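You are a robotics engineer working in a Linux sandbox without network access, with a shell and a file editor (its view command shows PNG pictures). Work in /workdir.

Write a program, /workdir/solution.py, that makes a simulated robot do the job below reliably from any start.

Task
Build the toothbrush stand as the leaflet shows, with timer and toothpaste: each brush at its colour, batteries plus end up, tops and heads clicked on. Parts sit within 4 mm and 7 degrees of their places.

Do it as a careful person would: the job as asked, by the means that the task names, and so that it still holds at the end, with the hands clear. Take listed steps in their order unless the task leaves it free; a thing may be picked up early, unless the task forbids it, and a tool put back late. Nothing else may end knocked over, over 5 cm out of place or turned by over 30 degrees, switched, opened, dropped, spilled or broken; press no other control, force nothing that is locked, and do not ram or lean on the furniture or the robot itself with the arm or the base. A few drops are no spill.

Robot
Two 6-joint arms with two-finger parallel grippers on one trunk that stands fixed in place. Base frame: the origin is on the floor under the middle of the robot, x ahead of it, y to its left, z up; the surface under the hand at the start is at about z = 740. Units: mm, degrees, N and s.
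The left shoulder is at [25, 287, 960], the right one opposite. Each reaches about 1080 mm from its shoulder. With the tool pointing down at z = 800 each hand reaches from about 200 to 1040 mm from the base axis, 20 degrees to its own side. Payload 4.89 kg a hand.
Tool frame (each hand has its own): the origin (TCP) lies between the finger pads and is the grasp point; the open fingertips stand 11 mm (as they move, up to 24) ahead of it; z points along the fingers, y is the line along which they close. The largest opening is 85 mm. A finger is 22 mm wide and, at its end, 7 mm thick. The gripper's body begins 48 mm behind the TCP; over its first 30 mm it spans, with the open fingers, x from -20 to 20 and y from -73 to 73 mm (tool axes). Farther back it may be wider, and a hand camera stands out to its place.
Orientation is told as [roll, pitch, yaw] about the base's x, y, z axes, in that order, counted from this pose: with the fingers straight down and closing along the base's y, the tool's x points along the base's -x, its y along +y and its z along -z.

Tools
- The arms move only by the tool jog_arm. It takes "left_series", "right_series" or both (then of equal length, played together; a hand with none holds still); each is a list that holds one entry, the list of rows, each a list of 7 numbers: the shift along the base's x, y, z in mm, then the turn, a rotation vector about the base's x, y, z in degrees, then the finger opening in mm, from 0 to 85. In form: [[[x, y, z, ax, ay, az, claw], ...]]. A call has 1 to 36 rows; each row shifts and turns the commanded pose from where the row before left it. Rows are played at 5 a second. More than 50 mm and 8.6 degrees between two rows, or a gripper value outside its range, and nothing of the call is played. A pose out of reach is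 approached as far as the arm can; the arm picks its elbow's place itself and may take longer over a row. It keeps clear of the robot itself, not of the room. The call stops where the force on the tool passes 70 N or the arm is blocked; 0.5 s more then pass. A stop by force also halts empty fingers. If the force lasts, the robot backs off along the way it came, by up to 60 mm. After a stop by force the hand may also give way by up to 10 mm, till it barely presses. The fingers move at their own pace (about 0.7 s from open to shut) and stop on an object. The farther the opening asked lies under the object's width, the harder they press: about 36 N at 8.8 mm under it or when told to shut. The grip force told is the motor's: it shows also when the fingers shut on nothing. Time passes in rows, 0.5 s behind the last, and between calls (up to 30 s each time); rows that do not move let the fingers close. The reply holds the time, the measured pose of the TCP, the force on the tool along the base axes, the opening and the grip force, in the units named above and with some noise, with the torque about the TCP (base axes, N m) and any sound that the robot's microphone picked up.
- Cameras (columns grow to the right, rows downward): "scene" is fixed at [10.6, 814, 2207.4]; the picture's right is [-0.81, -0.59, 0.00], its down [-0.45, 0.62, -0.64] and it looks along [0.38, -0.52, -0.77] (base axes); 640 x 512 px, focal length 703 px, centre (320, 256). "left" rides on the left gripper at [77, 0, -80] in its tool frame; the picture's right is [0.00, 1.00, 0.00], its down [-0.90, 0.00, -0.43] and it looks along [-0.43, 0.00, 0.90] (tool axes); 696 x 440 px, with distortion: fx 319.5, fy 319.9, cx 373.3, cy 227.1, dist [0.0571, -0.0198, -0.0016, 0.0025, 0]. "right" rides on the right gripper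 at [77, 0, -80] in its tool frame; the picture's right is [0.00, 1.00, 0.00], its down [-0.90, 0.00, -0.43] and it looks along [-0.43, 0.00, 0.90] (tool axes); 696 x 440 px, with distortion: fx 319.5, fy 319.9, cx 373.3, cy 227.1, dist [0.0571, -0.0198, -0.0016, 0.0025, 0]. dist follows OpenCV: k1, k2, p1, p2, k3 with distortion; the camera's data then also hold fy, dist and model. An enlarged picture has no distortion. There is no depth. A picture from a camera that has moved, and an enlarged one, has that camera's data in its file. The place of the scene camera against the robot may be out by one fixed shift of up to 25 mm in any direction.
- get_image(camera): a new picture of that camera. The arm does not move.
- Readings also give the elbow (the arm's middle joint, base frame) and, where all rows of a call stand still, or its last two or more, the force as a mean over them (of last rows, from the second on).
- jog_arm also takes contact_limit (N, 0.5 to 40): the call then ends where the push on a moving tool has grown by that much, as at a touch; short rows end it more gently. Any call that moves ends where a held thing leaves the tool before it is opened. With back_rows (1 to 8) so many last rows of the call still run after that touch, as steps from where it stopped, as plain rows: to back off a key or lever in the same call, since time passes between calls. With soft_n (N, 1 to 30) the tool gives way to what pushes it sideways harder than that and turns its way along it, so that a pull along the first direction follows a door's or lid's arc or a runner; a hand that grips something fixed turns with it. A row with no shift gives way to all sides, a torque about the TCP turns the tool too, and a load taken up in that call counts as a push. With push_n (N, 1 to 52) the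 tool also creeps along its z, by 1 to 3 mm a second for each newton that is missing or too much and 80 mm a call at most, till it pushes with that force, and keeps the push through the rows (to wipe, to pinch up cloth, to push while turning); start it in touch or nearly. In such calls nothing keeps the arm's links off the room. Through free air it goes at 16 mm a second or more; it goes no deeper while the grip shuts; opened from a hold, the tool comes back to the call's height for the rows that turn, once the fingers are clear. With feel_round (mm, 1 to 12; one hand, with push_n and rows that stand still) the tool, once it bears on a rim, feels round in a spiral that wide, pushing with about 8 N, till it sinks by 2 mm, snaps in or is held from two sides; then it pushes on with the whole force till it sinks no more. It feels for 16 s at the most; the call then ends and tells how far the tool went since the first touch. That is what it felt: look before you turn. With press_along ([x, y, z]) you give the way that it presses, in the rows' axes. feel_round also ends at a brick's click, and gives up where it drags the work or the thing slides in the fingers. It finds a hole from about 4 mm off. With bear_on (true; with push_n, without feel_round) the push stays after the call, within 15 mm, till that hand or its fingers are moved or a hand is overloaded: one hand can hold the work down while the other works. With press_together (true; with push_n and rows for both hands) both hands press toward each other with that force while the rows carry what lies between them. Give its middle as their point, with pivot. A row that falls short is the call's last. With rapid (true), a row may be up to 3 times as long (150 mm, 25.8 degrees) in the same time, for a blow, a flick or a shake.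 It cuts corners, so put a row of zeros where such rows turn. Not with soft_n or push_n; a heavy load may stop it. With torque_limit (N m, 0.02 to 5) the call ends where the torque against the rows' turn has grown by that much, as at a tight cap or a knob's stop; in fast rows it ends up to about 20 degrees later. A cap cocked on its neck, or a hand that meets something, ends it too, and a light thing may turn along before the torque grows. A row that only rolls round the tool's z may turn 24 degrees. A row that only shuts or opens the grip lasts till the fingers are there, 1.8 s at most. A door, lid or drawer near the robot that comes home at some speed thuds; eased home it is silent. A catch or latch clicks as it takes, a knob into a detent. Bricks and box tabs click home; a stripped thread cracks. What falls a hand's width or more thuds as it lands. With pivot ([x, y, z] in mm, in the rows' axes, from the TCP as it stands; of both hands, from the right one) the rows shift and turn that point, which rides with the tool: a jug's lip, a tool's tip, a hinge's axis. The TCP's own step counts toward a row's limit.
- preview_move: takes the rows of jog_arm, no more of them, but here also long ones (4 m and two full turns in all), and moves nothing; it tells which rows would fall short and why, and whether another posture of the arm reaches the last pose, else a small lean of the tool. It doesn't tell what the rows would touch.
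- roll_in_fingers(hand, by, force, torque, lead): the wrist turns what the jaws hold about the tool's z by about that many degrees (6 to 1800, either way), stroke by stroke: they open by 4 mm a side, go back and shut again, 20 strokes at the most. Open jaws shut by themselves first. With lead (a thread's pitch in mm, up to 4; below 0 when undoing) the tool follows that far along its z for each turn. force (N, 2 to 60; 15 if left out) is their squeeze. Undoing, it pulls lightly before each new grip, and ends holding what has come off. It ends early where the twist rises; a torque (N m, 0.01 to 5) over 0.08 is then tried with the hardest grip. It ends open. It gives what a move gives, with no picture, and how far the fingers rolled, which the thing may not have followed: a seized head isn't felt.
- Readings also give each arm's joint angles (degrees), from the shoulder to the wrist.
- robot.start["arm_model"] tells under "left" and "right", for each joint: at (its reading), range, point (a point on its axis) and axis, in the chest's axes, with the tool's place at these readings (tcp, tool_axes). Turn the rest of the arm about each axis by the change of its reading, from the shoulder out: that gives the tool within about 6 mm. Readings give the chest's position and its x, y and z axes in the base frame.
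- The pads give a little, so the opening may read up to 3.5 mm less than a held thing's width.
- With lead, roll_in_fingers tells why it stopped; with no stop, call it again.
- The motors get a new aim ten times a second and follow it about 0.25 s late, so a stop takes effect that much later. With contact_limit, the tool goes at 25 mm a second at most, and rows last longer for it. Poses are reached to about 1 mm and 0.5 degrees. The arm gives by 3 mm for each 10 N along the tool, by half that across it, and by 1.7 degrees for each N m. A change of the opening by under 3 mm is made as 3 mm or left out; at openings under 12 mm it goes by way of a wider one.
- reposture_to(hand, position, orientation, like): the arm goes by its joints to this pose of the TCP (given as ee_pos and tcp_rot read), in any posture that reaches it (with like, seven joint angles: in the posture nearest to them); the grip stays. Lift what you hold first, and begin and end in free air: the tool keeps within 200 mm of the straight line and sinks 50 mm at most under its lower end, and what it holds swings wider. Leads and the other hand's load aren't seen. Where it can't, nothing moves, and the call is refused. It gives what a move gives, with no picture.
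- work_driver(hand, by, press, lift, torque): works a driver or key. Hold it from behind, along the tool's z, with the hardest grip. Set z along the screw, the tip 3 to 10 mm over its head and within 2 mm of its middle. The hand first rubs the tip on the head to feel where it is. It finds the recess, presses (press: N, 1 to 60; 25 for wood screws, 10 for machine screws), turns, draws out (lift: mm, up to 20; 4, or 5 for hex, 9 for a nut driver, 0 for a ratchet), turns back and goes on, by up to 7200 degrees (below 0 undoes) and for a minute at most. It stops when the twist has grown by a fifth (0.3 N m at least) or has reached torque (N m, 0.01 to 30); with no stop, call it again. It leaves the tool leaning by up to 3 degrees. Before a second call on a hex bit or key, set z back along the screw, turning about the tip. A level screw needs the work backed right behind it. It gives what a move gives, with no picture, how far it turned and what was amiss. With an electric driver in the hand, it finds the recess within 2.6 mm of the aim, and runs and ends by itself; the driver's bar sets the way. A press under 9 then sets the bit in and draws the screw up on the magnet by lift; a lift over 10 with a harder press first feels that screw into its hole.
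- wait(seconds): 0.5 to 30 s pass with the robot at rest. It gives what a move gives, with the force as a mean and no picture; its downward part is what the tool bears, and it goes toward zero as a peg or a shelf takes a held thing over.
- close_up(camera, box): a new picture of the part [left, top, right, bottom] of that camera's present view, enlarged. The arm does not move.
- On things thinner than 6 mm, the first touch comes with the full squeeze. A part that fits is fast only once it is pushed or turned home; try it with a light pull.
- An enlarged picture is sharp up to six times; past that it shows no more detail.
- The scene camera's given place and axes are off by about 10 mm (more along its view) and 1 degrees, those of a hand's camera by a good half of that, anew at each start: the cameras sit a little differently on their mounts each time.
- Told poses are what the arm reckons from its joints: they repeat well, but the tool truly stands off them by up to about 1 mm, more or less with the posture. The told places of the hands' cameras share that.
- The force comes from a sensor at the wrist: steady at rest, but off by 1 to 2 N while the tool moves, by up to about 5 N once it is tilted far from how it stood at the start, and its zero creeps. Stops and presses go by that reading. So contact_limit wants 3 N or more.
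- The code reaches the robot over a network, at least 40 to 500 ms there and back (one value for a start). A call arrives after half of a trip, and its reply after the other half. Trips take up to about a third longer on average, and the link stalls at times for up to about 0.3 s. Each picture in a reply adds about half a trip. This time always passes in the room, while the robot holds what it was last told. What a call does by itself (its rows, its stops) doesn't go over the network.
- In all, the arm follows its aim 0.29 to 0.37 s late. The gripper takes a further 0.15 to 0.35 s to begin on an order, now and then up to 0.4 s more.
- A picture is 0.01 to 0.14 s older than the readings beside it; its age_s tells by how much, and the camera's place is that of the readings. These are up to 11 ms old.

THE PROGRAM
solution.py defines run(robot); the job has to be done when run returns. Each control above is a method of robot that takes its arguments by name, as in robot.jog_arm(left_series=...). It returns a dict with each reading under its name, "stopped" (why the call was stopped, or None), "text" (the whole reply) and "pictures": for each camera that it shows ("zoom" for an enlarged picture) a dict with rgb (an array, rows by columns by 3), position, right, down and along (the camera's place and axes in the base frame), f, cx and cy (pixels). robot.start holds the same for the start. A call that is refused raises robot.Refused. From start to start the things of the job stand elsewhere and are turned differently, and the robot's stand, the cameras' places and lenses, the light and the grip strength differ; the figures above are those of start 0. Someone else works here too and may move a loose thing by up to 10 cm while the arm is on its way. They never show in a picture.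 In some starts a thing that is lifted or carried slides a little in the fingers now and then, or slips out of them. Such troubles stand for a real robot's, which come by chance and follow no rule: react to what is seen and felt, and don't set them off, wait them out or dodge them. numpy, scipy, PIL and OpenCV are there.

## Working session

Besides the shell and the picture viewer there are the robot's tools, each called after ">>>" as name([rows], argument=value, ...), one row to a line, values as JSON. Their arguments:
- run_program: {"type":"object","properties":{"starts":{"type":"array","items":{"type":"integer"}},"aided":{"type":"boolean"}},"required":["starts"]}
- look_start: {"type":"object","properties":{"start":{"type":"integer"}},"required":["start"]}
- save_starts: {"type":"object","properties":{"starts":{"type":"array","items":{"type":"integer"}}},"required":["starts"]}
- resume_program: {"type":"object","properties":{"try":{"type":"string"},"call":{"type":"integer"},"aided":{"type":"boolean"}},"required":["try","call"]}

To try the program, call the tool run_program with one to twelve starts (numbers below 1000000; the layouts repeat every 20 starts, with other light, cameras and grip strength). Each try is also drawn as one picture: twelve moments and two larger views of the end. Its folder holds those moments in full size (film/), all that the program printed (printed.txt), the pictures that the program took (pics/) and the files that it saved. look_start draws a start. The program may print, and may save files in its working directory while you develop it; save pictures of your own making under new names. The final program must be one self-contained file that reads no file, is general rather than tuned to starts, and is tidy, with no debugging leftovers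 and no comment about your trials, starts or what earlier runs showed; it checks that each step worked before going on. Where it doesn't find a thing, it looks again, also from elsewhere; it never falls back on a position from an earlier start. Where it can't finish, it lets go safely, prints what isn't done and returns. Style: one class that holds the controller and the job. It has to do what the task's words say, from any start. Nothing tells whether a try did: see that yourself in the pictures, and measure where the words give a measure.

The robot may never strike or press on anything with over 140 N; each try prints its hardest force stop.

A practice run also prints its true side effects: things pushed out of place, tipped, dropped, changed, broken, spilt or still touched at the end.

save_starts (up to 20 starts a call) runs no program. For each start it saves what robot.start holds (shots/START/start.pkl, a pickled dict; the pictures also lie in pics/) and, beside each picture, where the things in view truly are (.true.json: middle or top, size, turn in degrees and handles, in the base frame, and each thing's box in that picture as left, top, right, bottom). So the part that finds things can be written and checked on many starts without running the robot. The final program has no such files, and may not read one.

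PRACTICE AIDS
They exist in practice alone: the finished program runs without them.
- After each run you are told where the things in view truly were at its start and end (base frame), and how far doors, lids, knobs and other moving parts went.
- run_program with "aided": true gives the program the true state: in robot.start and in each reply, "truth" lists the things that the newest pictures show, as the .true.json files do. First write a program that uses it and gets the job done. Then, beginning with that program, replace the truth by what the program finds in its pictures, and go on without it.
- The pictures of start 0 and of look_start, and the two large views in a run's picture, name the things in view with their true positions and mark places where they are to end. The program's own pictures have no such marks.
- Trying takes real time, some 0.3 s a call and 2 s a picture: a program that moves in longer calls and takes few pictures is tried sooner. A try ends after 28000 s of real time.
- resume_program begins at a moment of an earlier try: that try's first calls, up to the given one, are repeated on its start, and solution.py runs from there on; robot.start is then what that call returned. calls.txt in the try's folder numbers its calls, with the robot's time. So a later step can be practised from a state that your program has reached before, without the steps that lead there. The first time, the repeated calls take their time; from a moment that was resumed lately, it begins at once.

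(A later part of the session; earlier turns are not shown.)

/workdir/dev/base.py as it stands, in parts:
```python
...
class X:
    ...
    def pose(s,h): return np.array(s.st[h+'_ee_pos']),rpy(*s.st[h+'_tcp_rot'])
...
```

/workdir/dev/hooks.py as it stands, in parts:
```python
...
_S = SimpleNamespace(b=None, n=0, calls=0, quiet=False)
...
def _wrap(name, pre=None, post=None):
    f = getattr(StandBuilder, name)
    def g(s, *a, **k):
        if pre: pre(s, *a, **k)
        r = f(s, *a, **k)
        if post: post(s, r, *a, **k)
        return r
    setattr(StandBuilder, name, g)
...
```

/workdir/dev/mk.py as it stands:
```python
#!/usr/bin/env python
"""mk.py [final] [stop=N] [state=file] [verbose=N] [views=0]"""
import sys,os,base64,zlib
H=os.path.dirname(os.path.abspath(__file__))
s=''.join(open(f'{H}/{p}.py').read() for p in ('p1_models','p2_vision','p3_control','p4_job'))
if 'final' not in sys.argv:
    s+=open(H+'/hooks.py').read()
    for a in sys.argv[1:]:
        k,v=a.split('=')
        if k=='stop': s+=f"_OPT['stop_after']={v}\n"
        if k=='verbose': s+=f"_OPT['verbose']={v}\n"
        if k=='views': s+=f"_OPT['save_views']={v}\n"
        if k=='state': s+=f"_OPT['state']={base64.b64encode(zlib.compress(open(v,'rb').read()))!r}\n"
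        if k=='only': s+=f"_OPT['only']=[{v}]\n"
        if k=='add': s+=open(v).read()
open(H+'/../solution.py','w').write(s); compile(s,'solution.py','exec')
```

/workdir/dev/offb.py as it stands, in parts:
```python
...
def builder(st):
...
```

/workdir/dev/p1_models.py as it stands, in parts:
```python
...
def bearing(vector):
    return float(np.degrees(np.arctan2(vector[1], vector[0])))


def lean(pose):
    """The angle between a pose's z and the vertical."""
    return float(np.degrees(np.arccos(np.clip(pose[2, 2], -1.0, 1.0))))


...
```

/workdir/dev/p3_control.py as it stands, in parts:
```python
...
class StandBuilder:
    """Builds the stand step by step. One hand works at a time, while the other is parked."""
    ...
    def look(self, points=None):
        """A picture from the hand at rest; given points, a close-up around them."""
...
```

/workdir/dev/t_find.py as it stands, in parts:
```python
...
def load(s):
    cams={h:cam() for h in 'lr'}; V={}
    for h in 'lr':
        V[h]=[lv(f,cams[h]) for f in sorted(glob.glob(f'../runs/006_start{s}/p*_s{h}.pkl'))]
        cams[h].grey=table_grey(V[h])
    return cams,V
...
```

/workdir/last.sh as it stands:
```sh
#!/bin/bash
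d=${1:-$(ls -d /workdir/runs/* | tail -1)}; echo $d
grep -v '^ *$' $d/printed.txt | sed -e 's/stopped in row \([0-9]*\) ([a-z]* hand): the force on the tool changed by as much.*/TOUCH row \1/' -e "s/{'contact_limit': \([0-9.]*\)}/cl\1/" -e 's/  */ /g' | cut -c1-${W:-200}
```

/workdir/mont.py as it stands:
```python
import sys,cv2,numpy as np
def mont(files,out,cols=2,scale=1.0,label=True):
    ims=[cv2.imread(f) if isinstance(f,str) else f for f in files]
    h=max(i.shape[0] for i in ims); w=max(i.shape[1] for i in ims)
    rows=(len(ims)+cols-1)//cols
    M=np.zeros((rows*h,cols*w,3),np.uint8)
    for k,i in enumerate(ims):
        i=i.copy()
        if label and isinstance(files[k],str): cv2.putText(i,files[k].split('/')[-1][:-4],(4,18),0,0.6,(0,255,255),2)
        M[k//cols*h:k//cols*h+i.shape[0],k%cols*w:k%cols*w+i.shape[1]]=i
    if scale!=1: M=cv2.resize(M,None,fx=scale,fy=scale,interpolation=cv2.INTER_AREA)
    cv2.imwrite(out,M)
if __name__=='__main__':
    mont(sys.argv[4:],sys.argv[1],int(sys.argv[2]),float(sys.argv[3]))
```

View /tmp/m.png

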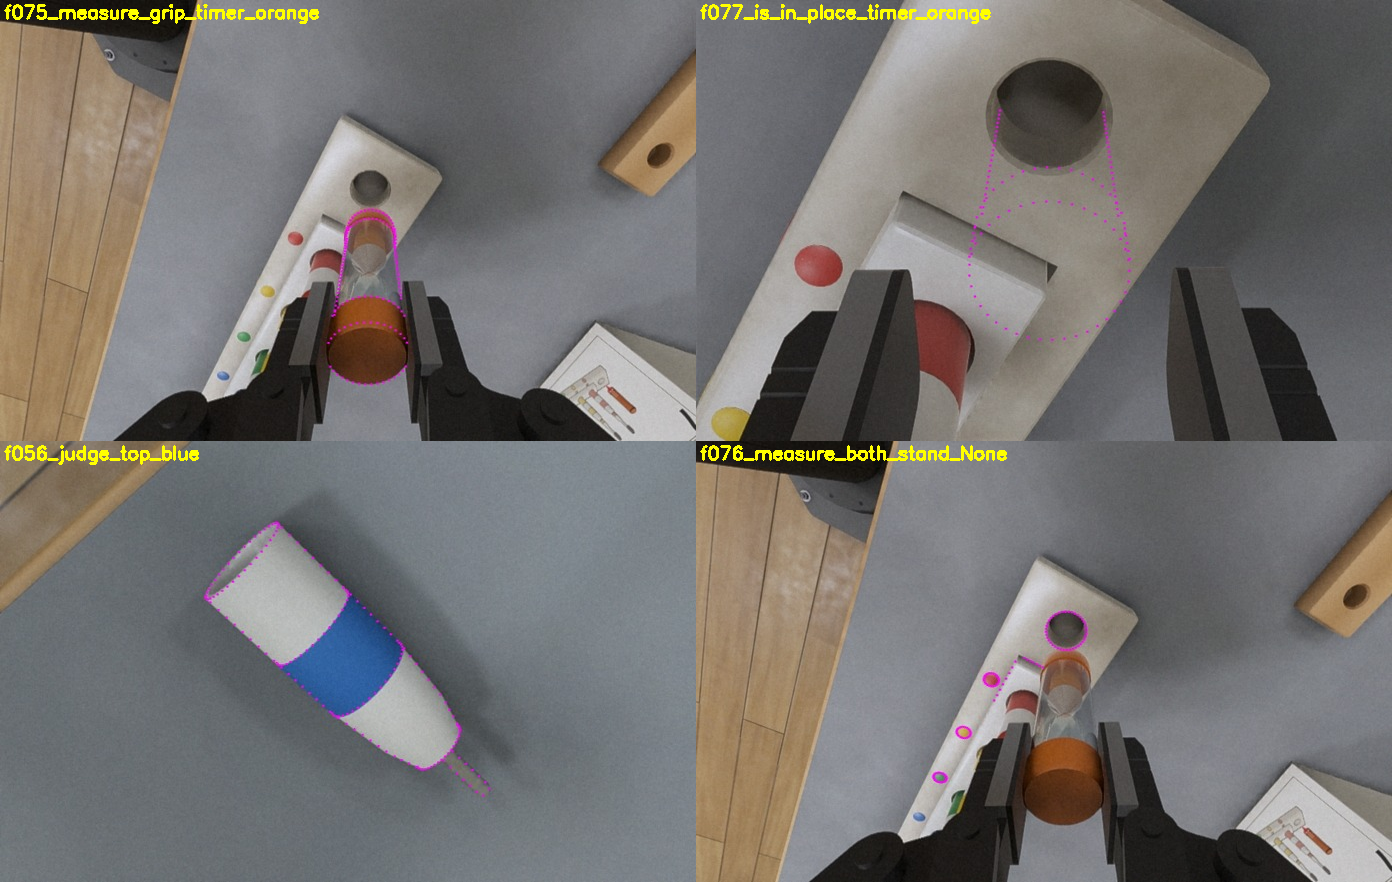

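```bash
cd /workdir; ls runs/021_start5/pics | grep -E '^(36[5-9]|37|38|39)' | grep png; ls runs/021_start5/film; python - <<'E'
import json,glob
for n in (368,371,374,369,372,375):
    for f in glob.glob(f'runs/021_start5/pics/{n}_*.json'):
        d=json.load(open(f)); print(f,{k:d[k] for k in d if k in('position','along','age_s')})
E
cat dev/offb.py
```

```text
375_zoom.png
378_zoom.png
381_zoom.png
392_zoom.png
399_zoom.png
00_0s.png
01_53s.png
02_107s.png
03_193s.png
04_306s.png
05_482s.png
06_672s.png
07_878s.png
08_1082s.png
09_1332s.png
10_1638s.png
11_2016s.png
runs/021_start5/pics/375_zoom.json {'position': [603.4, -414.5, 989.0], 'along': [0.0124, 0.003, -0.9999], 'age_s': 0.122}
"""offline builder from a saved state: b = builder(statefile or dict)"""
import pickle,glob,json,sys,time,os
H=os.path.dirname(os.path.abspath(__file__))
exec(''.join(open(f'{H}/{p}.py').read() for p in ('p1_models','p2_vision','p3_control','p4_job')))
np.set_printoptions(precision=2,suppress=True,linewidth=200)
NS=SimpleNamespace
def builder(st):
    if isinstance(st,str): st=pickle.load(open(st,'rb'))
    st['readings']={**st['readings']}
    robot=NS(start={**st['readings'],'arm_model':st['arms'],'pictures':{h:p|dict(rgb=np.zeros((440,696,3),np.uint8)) for h,p in st['pics'].items()}},Refused=KeyError)
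    s=StandBuilder(robot)
    for h in HANDS: vars(s.cameras[h]).update(st['cams'][h])
    for t,(pose,fitted) in zip([s.stand,*s.parts],st['things']): t.pose,t.fitted=pose,fitted
    vars(s).update(st['rest']); s.held=next((t for t,h in zip(s.parts,st['held']) if h),None)
    return s
def vw(d,c):
    T=np.eye(4); T[:3,:3]=d['R']; T[:3,3]=d['tcp']; return make_view(d,T,d['opening'],c)
def lsearch(f):
    d=pickle.load(open(f,'rb')); b=builder(d['state']); b.scenery=[vw(v,b.cameras[v['hand']]) for v in d['state'].get('scenery',[])]
    return b,[vw(v,b.cameras[v['hand']]) for v in d['views']],[b.parts[i] for i in d['wanted']],d['truth']
def draw(v,things,z=1,others=()):
    im=cv2.resize(v.rgb[...,::-1],None,fx=z,fy=z,interpolation=cv2.INTER_CUBIC)
    for t in things:
        if t.pose is None: continue
        for q in project(v,outline(v,t,others)[0]):
            cv2.circle(im,tuple(np.round(((q+.5)*z-.5)*16).astype(int)),10,(255,0,255),-1,cv2.LINE_AA,4)
    return im
def lf(f):
    d=pickle.load(open(f,'rb')); c=NS(mount=d['mount'],grey=d['grey']); v=vw(d['view'],c)
    mk=lambda b: NS(kind=b['kind'],colour=b['colour'],model=MODELS[b['kind']],pose=b['pose'])
    return NS(view=v,before=mk(d['before']),after=mk(d['after']),spread=d['spread'],pivot=d['pivot'],others=[mk(o) for o in d['others']],reach=d['reach'])
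```

View /workdir/runs/021_start5/film.png

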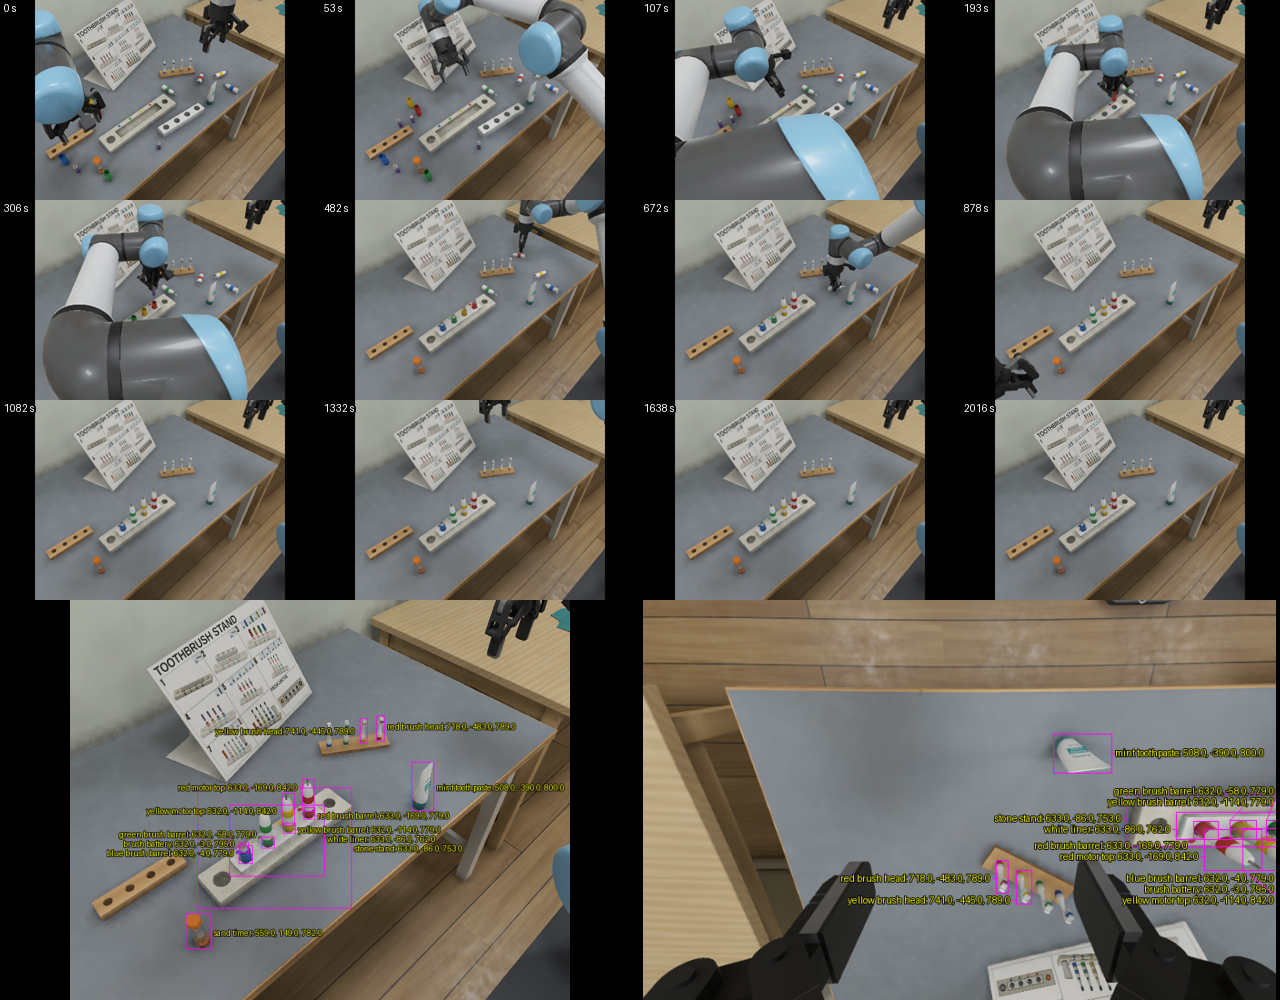

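```bash
cd /workdir; python - <<'E'
import json,glob,os
fs=sorted(glob.glob('runs/021_start5/pics/*.json'),key=lambda f:int(os.path.basename(f).split('_')[0]))
for f in fs:
    n=int(os.path.basename(f).split('_')[0])
    if 385<n<440:
        d=json.load(open(f)); print(f,{k:d[k] for k in d if k in('position','along','age_s')})
E
cat > /tmp/t1.py <<'E'
exec(open('/workdir/dev/offb.py').read().replace("os.path.dirname(os.path.abspath(__file__))","'/workdir/dev'"))
b=builder('/workdir/runs/021_start5/state_365.pkl')
p=b.parts[12]; print(p.pose, lean(p.pose), bearing(p.pose[:3,2]))
print(b.table_outline.reshape(-1,2))
E
python /tmp/t1.py
```

```text
runs/021_start5/pics/392_zoom.json {'position': [606.5, -542.2, 818.4], 'along': [0.0026, 0.9518, -0.3067], 'age_s': 0.108}
runs/021_start5/pics/399_zoom.json {'position': [539.3, -453.9, 972.9], 'along': [0.3742, 0.2167, -0.9017], 'age_s': 0.095}
runs/021_start5/pics/406_zoom.json {'position': [575.9, -6.5, 976.7], 'along': [0.3111, -0.2963, -0.903], 'age_s': 0.101}
runs/021_start5/pics/413_zoom.json {'position': [575.2, -6.0, 1002.4], 'along': [0.3133, -0.296, -0.9024], 'age_s': 0.111}
runs/021_start5/pics/416_zoom.json {'position': [496.3, -532.4, 988.5], 'along': [0.0056, -0.003, -1.0], 'age_s': 0.123}
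runs/021_start5/pics/419_zoom.json {'position': [420.0, -466.2, 965.6], 'along': [0.3255, -0.2773, -0.9039], 'age_s': 0.123}
runs/021_start5/pics/422_zoom.json {'position': [419.2, -598.8, 965.7], 'along': [0.3301, 0.2781, -0.902], 'age_s': 0.108}
runs/021_start5/pics/431_zoom.json {'position': [495.4, -532.3, 1098.3], 'along': [0.0084, -0.0005, -1.0], 'age_s': 0.104}
runs/021_start5/pics/434_zoom.json {'position': [386.2, -438.6, 1065.1], 'along': [0.3339, -0.2755, -0.9015], 'age_s': 0.104}
runs/021_start5/pics/437_zoom.json {'position': [386.5, -626.0, 1065.5], 'along': [0.33, 0.2801, -0.9014], 'age_s': 0.109}
[[  -0.02   -0.05    1.    457.27]
 [  -0.      1.      0.05 -533.57]
 [  -1.      0.     -0.02  751.5 ]
 [   0.      0.      0.      1.  ]] 90.999871015095 3.0814077462198655
[[1036.  -24.]
 [1034.  250.]
 [1028.  560.]
 [ 432.  560.]
 [ 432. -868.]
 [ 434. -870.]
 [ 912. -870.]
 [1028. -662.]
 [1030. -636.]
 [1032. -504.]
 [1036. -154.]]
```

```bash
cd /workdir/dev; cat > /tmp/add1.py <<'E'
def _pre_fd(s, *a):
    v = s.look(); cv2.imwrite(f'pre_{_S.calls}.jpg', v.rgb[..., ::-1])
_wrap('feel_down', _pre_fd)
_su = StandBuilder.stand_up
def _su2(s, part):
    _su(s, part); raise SystemExit
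StandBuilder.stand_up = _su2
E
python mk.py only=12 verbose=2 add=/tmp/add1.py
```

```text
(no output)
```

>>> run_program(starts=[5], aided=true)

```text
start 5: the program ran to its end; ended at 176 s after 87 calls; force stops 0; side effects: none; picture: runs/022_start5/film.png
truly, at the start (base frame, mm): stone stand middle [633.0, -86.0, 753.0], turned 91.0 degrees; white liner middle [518.0, -219.0, 756.0], turned -96.0 degrees; red brush barrel middle [789.0, 18.0, 769.0], turned -46.0 degrees; brush battery middle [785.0, 108.0, 765.0], turned 152.0 degrees; yellow brush barrel middle [848.0, 20.0, 769.0], turned -143.0 degrees; brush battery middle [771.0, 58.0, 765.0], turned 94.0 degrees; green brush barrel middle [515.0, 144.0, 769.0], turned 173.0 degrees; brush battery middle [613.0, 211.0, 765.0], turned 160.0 degrees; blue brush barrel middle [673.0, 229.0, 769.0], turned -136.0 degrees; brush battery middle [488.0, -64.0, 765.0], turned 61.0 degrees; sand timer middle [559.0, 149.0, 782.0], turned -172.0 degrees; mint toothpaste middle [508.0, -390.0, 800.0], turned 97.0 degrees; red motor top middle [641.0, -481.0, 751.0], turned -62.0 degrees; red brush head middle [718.0, -483.0, 789.0], turned -121.0 degrees; yellow motor top middle [587.0, -582.0, 751.0], turned -101.0 degrees; yellow brush head middle [741.0, -445.0, 789.0], turned -121.0 degrees
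truly, at the end (base frame, mm): stone stand middle [633.0, -86.0, 753.0], turned 91.0 degrees; white liner middle [518.0, -219.0, 756.0], turned -96.0 degrees; red brush barrel middle [789.0, 18.0, 769.0], turned -46.0 degrees; brush battery middle [785.0, 108.0, 765.0], turned 152.0 degrees; yellow brush barrel middle [848.0, 20.0, 769.0], turned -143.0 degrees; brush battery middle [771.0, 58.0, 765.0], turned 94.0 degrees; green brush barrel middle [515.0, 144.0, 769.0], turned 173.0 degrees; brush battery middle [613.0, 211.0, 765.0], turned 160.0 degrees; blue brush barrel middle [673.0, 229.0, 769.0], turned -136.0 degrees; brush battery middle [488.0, -64.0, 765.0], turned 61.0 degrees; sand timer middle [559.0, 149.0, 782.0], turned -172.0 degrees; mint toothpaste middle [508.0, -390.0, 800.0], turned 97.0 degrees; red motor top middle [641.0, -481.0, 751.0], turned -62.0 degrees; red brush head middle [718.0, -483.0, 789.0], turned -121.0 degrees; yellow motor top middle [587.0, -582.0, 751.0], turned -101.0 degrees; yellow brush head middle [741.0, -445.0, 789.0], turned -121.0 degrees
```

```bash
cd /workdir; W=220 ./last.sh | awk '/== take/{f=1} f' | head -40
```

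```text
== take top blue call 63 t 114.1 wall 100
 #64 t134.3 l n23 d[-192.12 533.04 191.95] -> [480.0, 519.9, 1100.0] [0.0, 0.1, 0.0] F[0.3, -0.6, -0.4] o85.3/0.1 
 #65 t137.2 r n10 d[ 52.9 -11.48 -213.57] -> [533.2, -531.1, 885.8] [0.1, 25.1, 0.2] F[0.0, 0.3, -0.8] o85.3/0.1 
 #68 t142.0 r n12 d[-54.25 16.83 1.68] -> [479.2, -514.5, 888.1] [-0.1, 0.0, -39.8] F[0.8, -0.2, -0.5] o85.3/0.0 
 #71 t148.1 r n18 d[ -0.2 -33.74 -0.2 ] -> [478.3, -548.0, 887.6] [-0.1, -0.2, 39.9] F[0.5, -0.3, -0.9] o85.3/0.1 
 f000_judge_top_blue share 0.92 moved [ 0.27 0.04 0.06 -0. -0.13 0.24] at [ 456.8 -533.38 751.56] 
 #74 t153.9 r n15 d[ 9.69 16.49 -90.01] -> [488.0, -531.8, 797.9] [0.0, 44.9, 3.2] F[1.0, -0.6, 0.1] o38.7/0.0 
 #77 t157.5 r n6 d[ 0. 0. -30.13] cl8.0 -> [488.4, -531.8, 767.5] [0.0, 44.8, 3.2] F[0.7, -0.6, 0.6] o38.7/0.1 
 #78 t159.2 r n1 d[0. 0. 0.] -> [488.4, -531.9, 767.7] [0.0, 44.8, 3.2] F[0.6, -0.4, 0.4] o22.9/46.9 
 #79 t165.2 r n25 d[20.87 17.06 53.92] -> [509.4, -514.6, 821.8] [0.0, -46.1, 30.1] F[-1.1, 0.7, 0.1] o22.9/46.5 
 f001_measure_grip_top_blue share 0.65 moved [-0.24 -0.41 0.1 -0.18 0.28 -0.02] at [ 523.41 -506.52 790.62] 
 grip True [12.39 -0.24 31.81] axis [-41.27 0.01 -39.75] x [-39.75 -0.03 41.27]
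 #82 t168.7 r n5 d[ 0.31 -0.08 -40.52] -> [510.0, -515.0, 780.9] [-0.1, -46.1, 30.1] F[-0.8, 0.7, -0.4] o22.9/46.6 
 #85 t172.9 r n17 d[ 0. 0. -24.57] cl4.0 -> [510.1, -514.8, 771.2] [0.0, -46.1, 30.0] F[-0.8, 0.7, 0.7] o22.9/47.6 TOUCH row 9
 #86 t174.4 r n1 d[0. 0. 0.] -> [510.1, -514.8, 771.1] [0.0, -46.1, 30.0] F[-1.3, 0.5, 0.8] o39.3/0.0 
 #87 t176.3 r n5 d[ 0. 0. 100.11] -> [509.6, -514.8, 870.7] [0.0, -46.1, 30.0] F[-0.6, -0.1, 0.0] o39.3/0.1 
stopped early
wall 151 
```

```bash
cd /workdir/dev; cat > /tmp/add1.py <<'E'
def _shot(s):
    r = s.robot.get_image(camera='right'); cv2.imwrite(f'hand_{_S.calls}.jpg', r['pictures']['right']['rgb'][..., ::-1]); print(r['text'][-300:])
    r = s.robot.close_up(camera='scene', box=[380, 100, 620, 292]); cv2.imwrite(f'scene_{_S.calls}.jpg', r['pictures']['zoom']['rgb'][..., ::-1])
def _pre_fd(s, *a):
    _shot(s); _shot(s); raise SystemExit
_wrap('feel_down', _pre_fd)
E
python mk.py state=../runs/021_start5/state_365.pkl verbose=2 add=/tmp/add1.py
```

```text
(no output)
```

>>> resume_program(try="021_start5", call=365, aided=true)

```text
start 5: the program ran to its end; ended at 791 s after 14 calls; force stops 0; side effects: ws blue top on the floor; picture: runs/023_start5/film.png
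truly, at the start (base frame, mm): stone stand middle [633.0, -86.0, 753.0], turned 91.0 degrees; white liner middle [518.0, -219.0, 756.0], turned -96.0 degrees; red brush barrel middle [789.0, 18.0, 769.0], turned -46.0 degrees; brush battery middle [785.0, 108.0, 765.0], turned 152.0 degrees; yellow brush barrel middle [848.0, 20.0, 769.0], turned -143.0 degrees; brush battery middle [771.0, 58.0, 765.0], turned 94.0 degrees; green brush barrel middle [515.0, 144.0, 769.0], turned 173.0 degrees; brush battery middle [613.0, 211.0, 765.0], turned 160.0 degrees; blue brush barrel middle [673.0, 229.0, 769.0], turned -136.0 degrees; brush battery middle [488.0, -64.0, 765.0], turned 61.0 degrees; sand timer middle [559.0, 149.0, 782.0], turned -172.0 degrees; mint toothpaste middle [508.0, -390.0, 800.0], turned 97.0 degrees; red motor top middle [641.0, -481.0, 751.0], turned -62.0 degrees; red brush head middle [718.0, -483.0, 789.0], turned -121.0 degrees; yellow motor top middle [587.0, -582.0, 751.0], turned -101.0 degrees; yellow brush head middle [741.0, -445.0, 789.0], turned -121.0 degrees
truly, at the end (base frame, mm): stone stand middle [633.0, -86.0, 753.0], turned 91.0 degrees; white liner middle [633.0, -86.0, 762.0], turned -89.0 degrees; red brush barrel middle [633.0, -169.0, 779.0], turned -177.0 degrees; brush battery middle [633.0, -169.0, 795.0], turned 159.0 degrees; yellow brush barrel middle [632.0, -114.0, 779.0], turned -96.0 degrees; brush battery middle [632.0, -58.0, 795.0], turned 100.0 degrees; green brush barrel middle [632.0, -58.0, 779.0], turned 128.0 degrees; brush battery middle [632.0, -114.0, 795.0], turned 172.0 degrees; blue brush barrel middle [632.0, -4.0, 779.0], turned 178.0 degrees; brush battery middle [632.0, -3.0,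 795.0], turned 57.0 degrees; sand timer middle [559.0, 149.0, 782.0], turned -172.0 degrees; mint toothpaste middle [508.0, -390.0, 800.0], turned 97.0 degrees; red motor top middle [633.0, -169.0, 842.0], turned -170.0 degrees; red brush head middle [718.0, -483.0, 789.0], turned -121.0 degrees; yellow motor top middle [632.0, -114.0, 842.0], turned 136.0 degrees; yellow brush head middle [741.0, -445.0, 789.0], turned -121.0 degrees
```

```bash
cd /workdir; W=220 ./last.sh | head -40; ls runs/023_start5 runs/023_start5/film; python mont.py /tmp/m.png 4 0.55 runs/023_start5/film/*.png; python mont.py /tmp/m2.png 2 1 runs/023_start5/hand* runs/023_start5/scene*
```

```text
/workdir/runs/023_start5
== take top blue call 365 t 767.6 wall 0
 #366 t772.9 r n21 d[ -99.69 -473.25 -39.13] -> [532.3, -531.7, 884.6] [-0.3, 25.2, -0.2] F[0.3, -0.4, 0.1] o85.3/0.0 
 #369 t777.8 r n12 d[-53.96 16.99 2.04] -> [478.4, -514.9, 887.1] [0.0, 0.0, -40.4] F[0.1, 0.2, -0.6] o85.3/0.1 
 #372 t783.9 r n18 d[ 0.05 -33.64 0.1 ] -> [478.5, -548.2, 887.2] [-0.1, 0.2, 39.9] F[-0.1, 0.4, -0.5] o85.3/0.1 
 f056_judge_top_blue share 0.86 moved [ 0.29 0.14 -1.44 0.13 -2.53 0.21] at [ 456.92 -533.43 751.42] 
 #375 t789.6 r n15 d[ 9.72 16.6 -89.89] -> [487.8, -531.3, 797.5] [0.0, 45.0, 3.5] F[0.0, -0.8, 0.3] o39.3/0.0 
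taken
taken
stopped early
wall 23 
runs/023_start5:
calls.txt
f056_judge_top_blue.jpg
f056_judge_top_blue.pkl
film
film.png
hand_376.jpg
hand_378.jpg
pics
printed.txt
scene_377.jpg
scene_379.jpg
solution.py
state_365.pkl

runs/023_start5/film:
00_0s.png
01_25s.png
02_65s.png
03_95s.png
04_132s.png
05_193s.png
06_244s.png
07_345s.png
08_430s.png
09_538s.png
10_750s.png
11_791s.png
```

View /tmp/m.png

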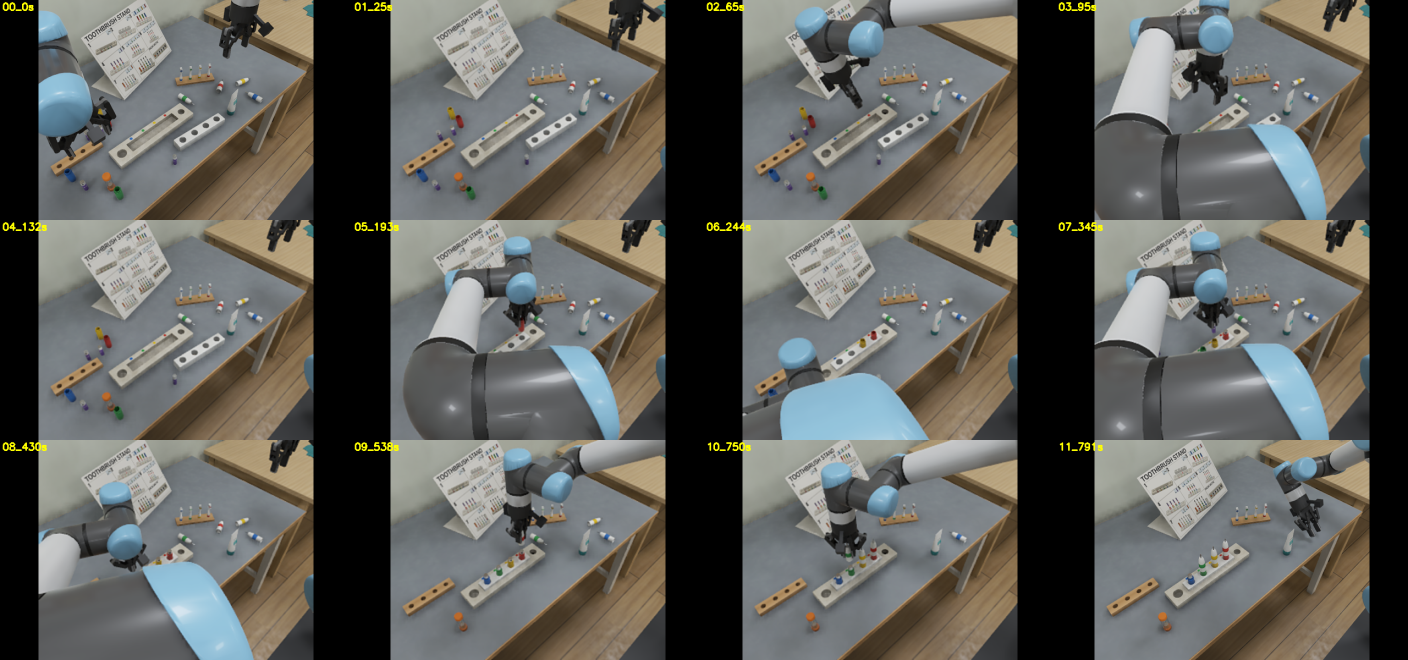

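View /tmp/m2.png

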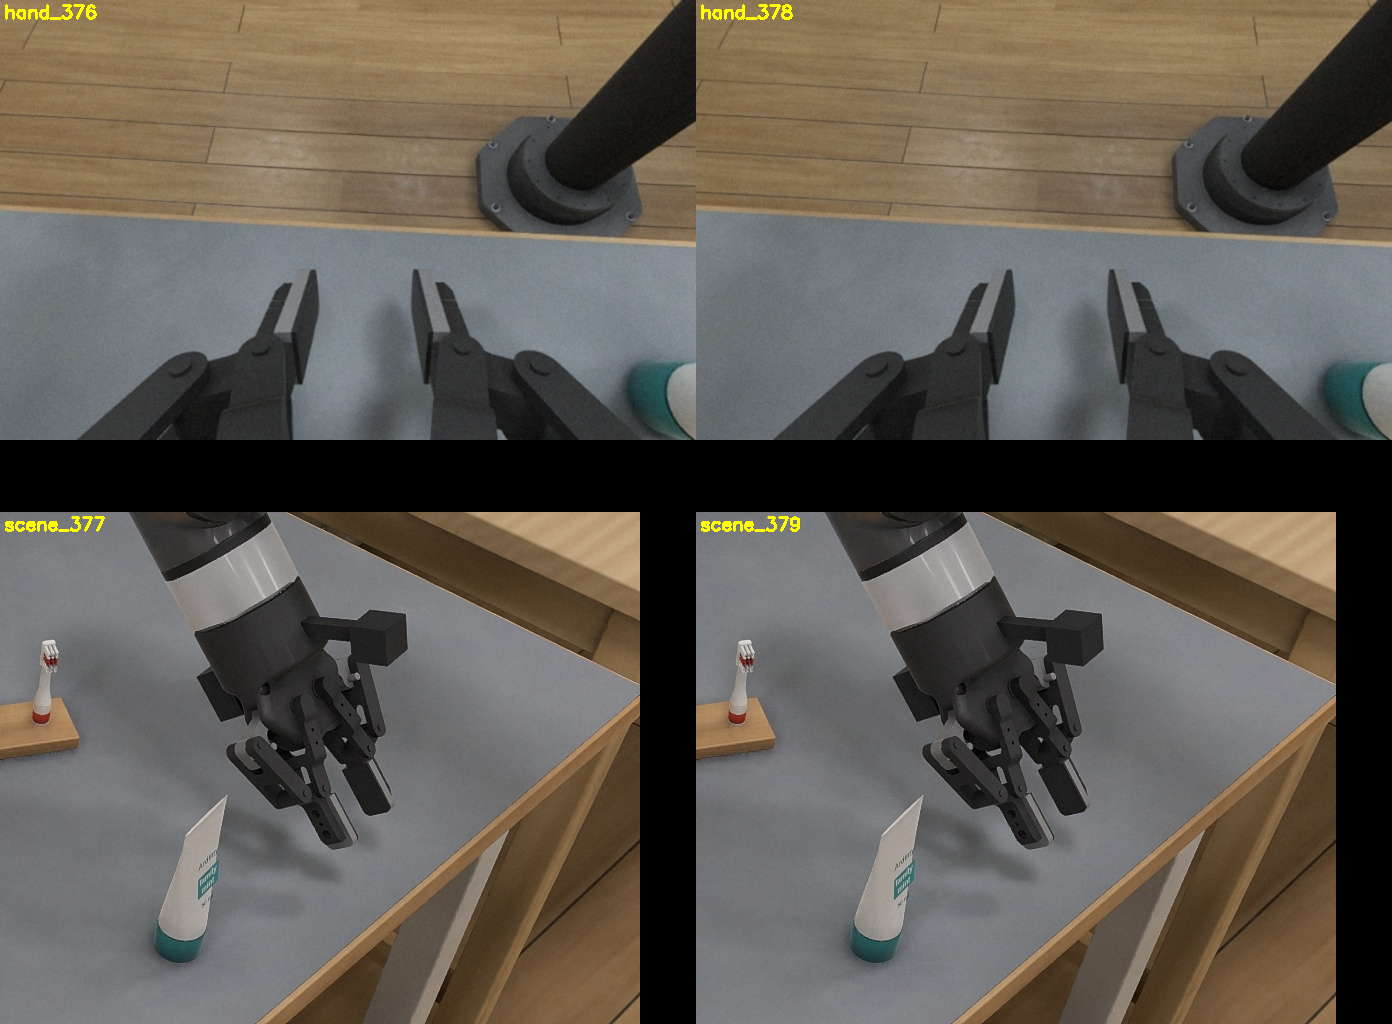

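```bash
cd /workdir/dev; cat > /tmp/add1.py <<'E'
_fo = StandBuilder.follow
def _fo2(s, poses, **o):
    if _S.calls == 374:
        for k, p in enumerate(poses):
            _fo(s, [p], **o)
            r = s.robot.close_up(camera='scene', box=[430, 150, 620, 302]); cv2.imwrite(f'scene_{_S.calls}.jpg', r['pictures']['zoom']['rgb'][..., ::-1])
        raise SystemExit
    return _fo(s, poses, **o)
StandBuilder.follow = _fo2
E
python mk.py state=../runs/021_start5/state_365.pkl verbose=2 add=/tmp/add1.py
```

```text
(no output)
```

>>> resume_program(try="021_start5", call=365, aided=true)

```text
start 5: the program ran to its end; ended at 808 s after 39 calls; force stops 0; side effects: ws blue top on the floor; picture: runs/024_start5/film.png
truly, at the start (base frame, mm): stone stand middle [633.0, -86.0, 753.0], turned 91.0 degrees; white liner middle [518.0, -219.0, 756.0], turned -96.0 degrees; red brush barrel middle [789.0, 18.0, 769.0], turned -46.0 degrees; brush battery middle [785.0, 108.0, 765.0], turned 152.0 degrees; yellow brush barrel middle [848.0, 20.0, 769.0], turned -143.0 degrees; brush battery middle [771.0, 58.0, 765.0], turned 94.0 degrees; green brush barrel middle [515.0, 144.0, 769.0], turned 173.0 degrees; brush battery middle [613.0, 211.0, 765.0], turned 160.0 degrees; blue brush barrel middle [673.0, 229.0, 769.0], turned -136.0 degrees; brush battery middle [488.0, -64.0, 765.0], turned 61.0 degrees; sand timer middle [559.0, 149.0, 782.0], turned -172.0 degrees; mint toothpaste middle [508.0, -390.0, 800.0], turned 97.0 degrees; red motor top middle [641.0, -481.0, 751.0], turned -62.0 degrees; red brush head middle [718.0, -483.0, 789.0], turned -121.0 degrees; yellow motor top middle [587.0, -582.0, 751.0], turned -101.0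 degrees; yellow brush head middle [741.0, -445.0, 789.0], turned -121.0 degrees
truly, at the end (base frame, mm): stone stand middle [633.0, -86.0, 753.0], turned 91.0 degrees; white liner middle [633.0, -86.0, 762.0], turned -89.0 degrees; red brush barrel middle [633.0, -169.0, 779.0], turned -177.0 degrees; yellow brush barrel middle [632.0, -114.0, 779.0], turned -96.0 degrees; green brush barrel middle [632.0, -58.0, 779.0], turned 128.0 degrees; blue brush barrel middle [632.0, -4.0, 779.0], turned 178.0 degrees; brush battery middle [632.0, -3.0, 795.0], turned 57.0 degrees; sand timer middle [559.0, 149.0, 782.0], turned -172.0 degrees; mint toothpaste middle [508.0, -390.0, 800.0], turned 97.0 degrees; red motor top middle [633.0, -169.0, 842.0], turned -170.0 degrees; red brush head middle [718.0, -483.0, 789.0], turned -121.0 degrees; yellow motor top middle [632.0, -114.0, 842.0], turned 136.0 degrees; yellow brush head middle [741.0, -445.0, 789.0], turned -121.0 degrees; green motor top middle [632.0, -58.0, 842.0], turned -177.0 degrees; green brush head middle [763.0, -407.0, 789.0], turned -121.0 degrees; blue brush head middle [786.0, -370.0, 789.0], turned -121.0 degrees
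```

```bash
cd /workdir; W=220 ./last.sh | head -40; python mont.py /tmp/m2.png 5 0.45 runs/024_start5/scene*
```

```text
/workdir/runs/024_start5
== take top blue call 365 t 767.6 wall 0
 #366 t772.9 r n21 d[ -99.69 -473.25 -39.13] -> [532.2, -531.7, 885.4] [-0.4, 25.3, -0.2] F[0.0, -0.4, 0.1] o85.3/0.0 
 #369 t777.8 r n12 d[-53.93 16.99 1.8 ] -> [478.3, -515.1, 886.9] [-0.1, -0.1, -40.0] F[0.3, 0.1, -0.8] o85.3/0.1 
 #372 t783.9 r n18 d[ 0.08 -33.58 0.16] -> [478.5, -548.0, 887.2] [0.1, 0.3, 39.7] F[0.0, 0.5, -0.4] o85.3/0.0 
 f056_judge_top_blue share 0.91 moved [ 0.26 0.1 0.2 -0.01 0.1 0.08] at [ 456.84 -533.47 751.7 ] vs truth [-0.73 -0.18 -0.09] yaw -176.4/3.0 tilt 91.1/91
 #375 t787.6 r n1 d[0. 0. 0.] -> [478.5, -548.0, 887.2] [0.1, 0.3, 39.7] F[-0.5, 0.7, -0.5] o39.3/0.1 
 #377 t789.0 r n1 d[ 0.19 0.32 -1.77] -> [478.9, -547.4, 885.1] [-0.1, 1.3, 38.8] F[-0.6, -0.5, -0.1] o39.3/0.0 
 #379 t790.4 r n1 d[ 0.52 0.89 -4.89] -> [478.7, -546.7, 880.0] [0.0, 3.6, 36.9] F[0.5, 0.5, -0.3] o39.3/0.0 
 #381 t791.8 r n1 d[ 0.79 1.35 -7.39] -> [479.7, -545.7, 873.0] [-0.2, 7.1, 33.9] F[0.6, -0.5, 0.0] o39.3/0.0 
 #383 t793.2 r n1 d[ 0.99 1.69 -9.26] -> [480.5, -543.7, 863.7] [-0.3, 11.6, 30.2] F[1.2, -1.0, -0.5] o39.3/0.0 
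 #385 t794.7 r n1 d[ 1.13 1.92 -10.51] -> [481.8, -542.0, 852.7] [-0.2, 17.1, 26.0] F[-0.8, -0.6, -0.7] o39.3/0.1 
 #387 t796.1 r n1 d[ 1.19 2.03 -11.13] -> [483.3, -540.2, 842.3] [-0.2, 22.7, 21.5] F[1.1, -1.0, -0.1] o39.3/0.0 
 #389 t797.5 r n1 d[ 1.19 2.03 -11.13] -> [484.6, -537.6, 831.2] [0.0, 28.1, 17.1] F[0.4, 0.0, -0.2] o39.3/0.0 
 #391 t798.9 r n1 d[ 1.13 1.92 -10.51] -> [485.0, -536.2, 821.0] [-0.2, 33.2, 12.6] F[0.1, -0.5, 0.4] o39.3/0.0 
 #393 t800.3 r n1 d[ 0.99 1.69 -5.98] -> [486.1, -534.3, 814.7] [-0.2, 37.8, 8.7] F[-0.1, -0.3, -0.1] o39.3/0.1 heard: thud 
 #395 t801.7 r n1 d[ 0.79 1.35 -1.22] -> [486.6, -533.1, 813.1] [-0.1, 41.6, 5.8] F[-0.6, -0.3, 0.3] o39.3/0.0 heard: thud 
 #397 t803.1 r n1 d[ 0.52 0.89 -0.81] -> [487.6, -532.1, 812.5] [-0.1, 43.8, 3.8] F[-0.8, -0.2, -0.3] o39.3/0.0 
 #399 t804.5 r n1 d[ 0.19 0.32 -0.29] -> [487.5, -532.3, 812.3] [-0.3, 44.9, 3.1] F[-0.7, -0.6, 0.0] o39.3/0.0 
 #401 t805.8 r n1 d[ 0. 0. -7.5] -> [487.4, -532.1, 804.1] [-0.3, 44.9, 3.0] F[-0.2, -1.0, 0.1] o39.3/0.1 
 #403 t807.2 r n1 d[ 0. 0. -7.5] -> [487.7, -532.0, 797.0] [-0.3, 44.9, 3.0] F[0.3, -0.2, 0.0] o39.3/0.1 
stopped early
wall 44 
```

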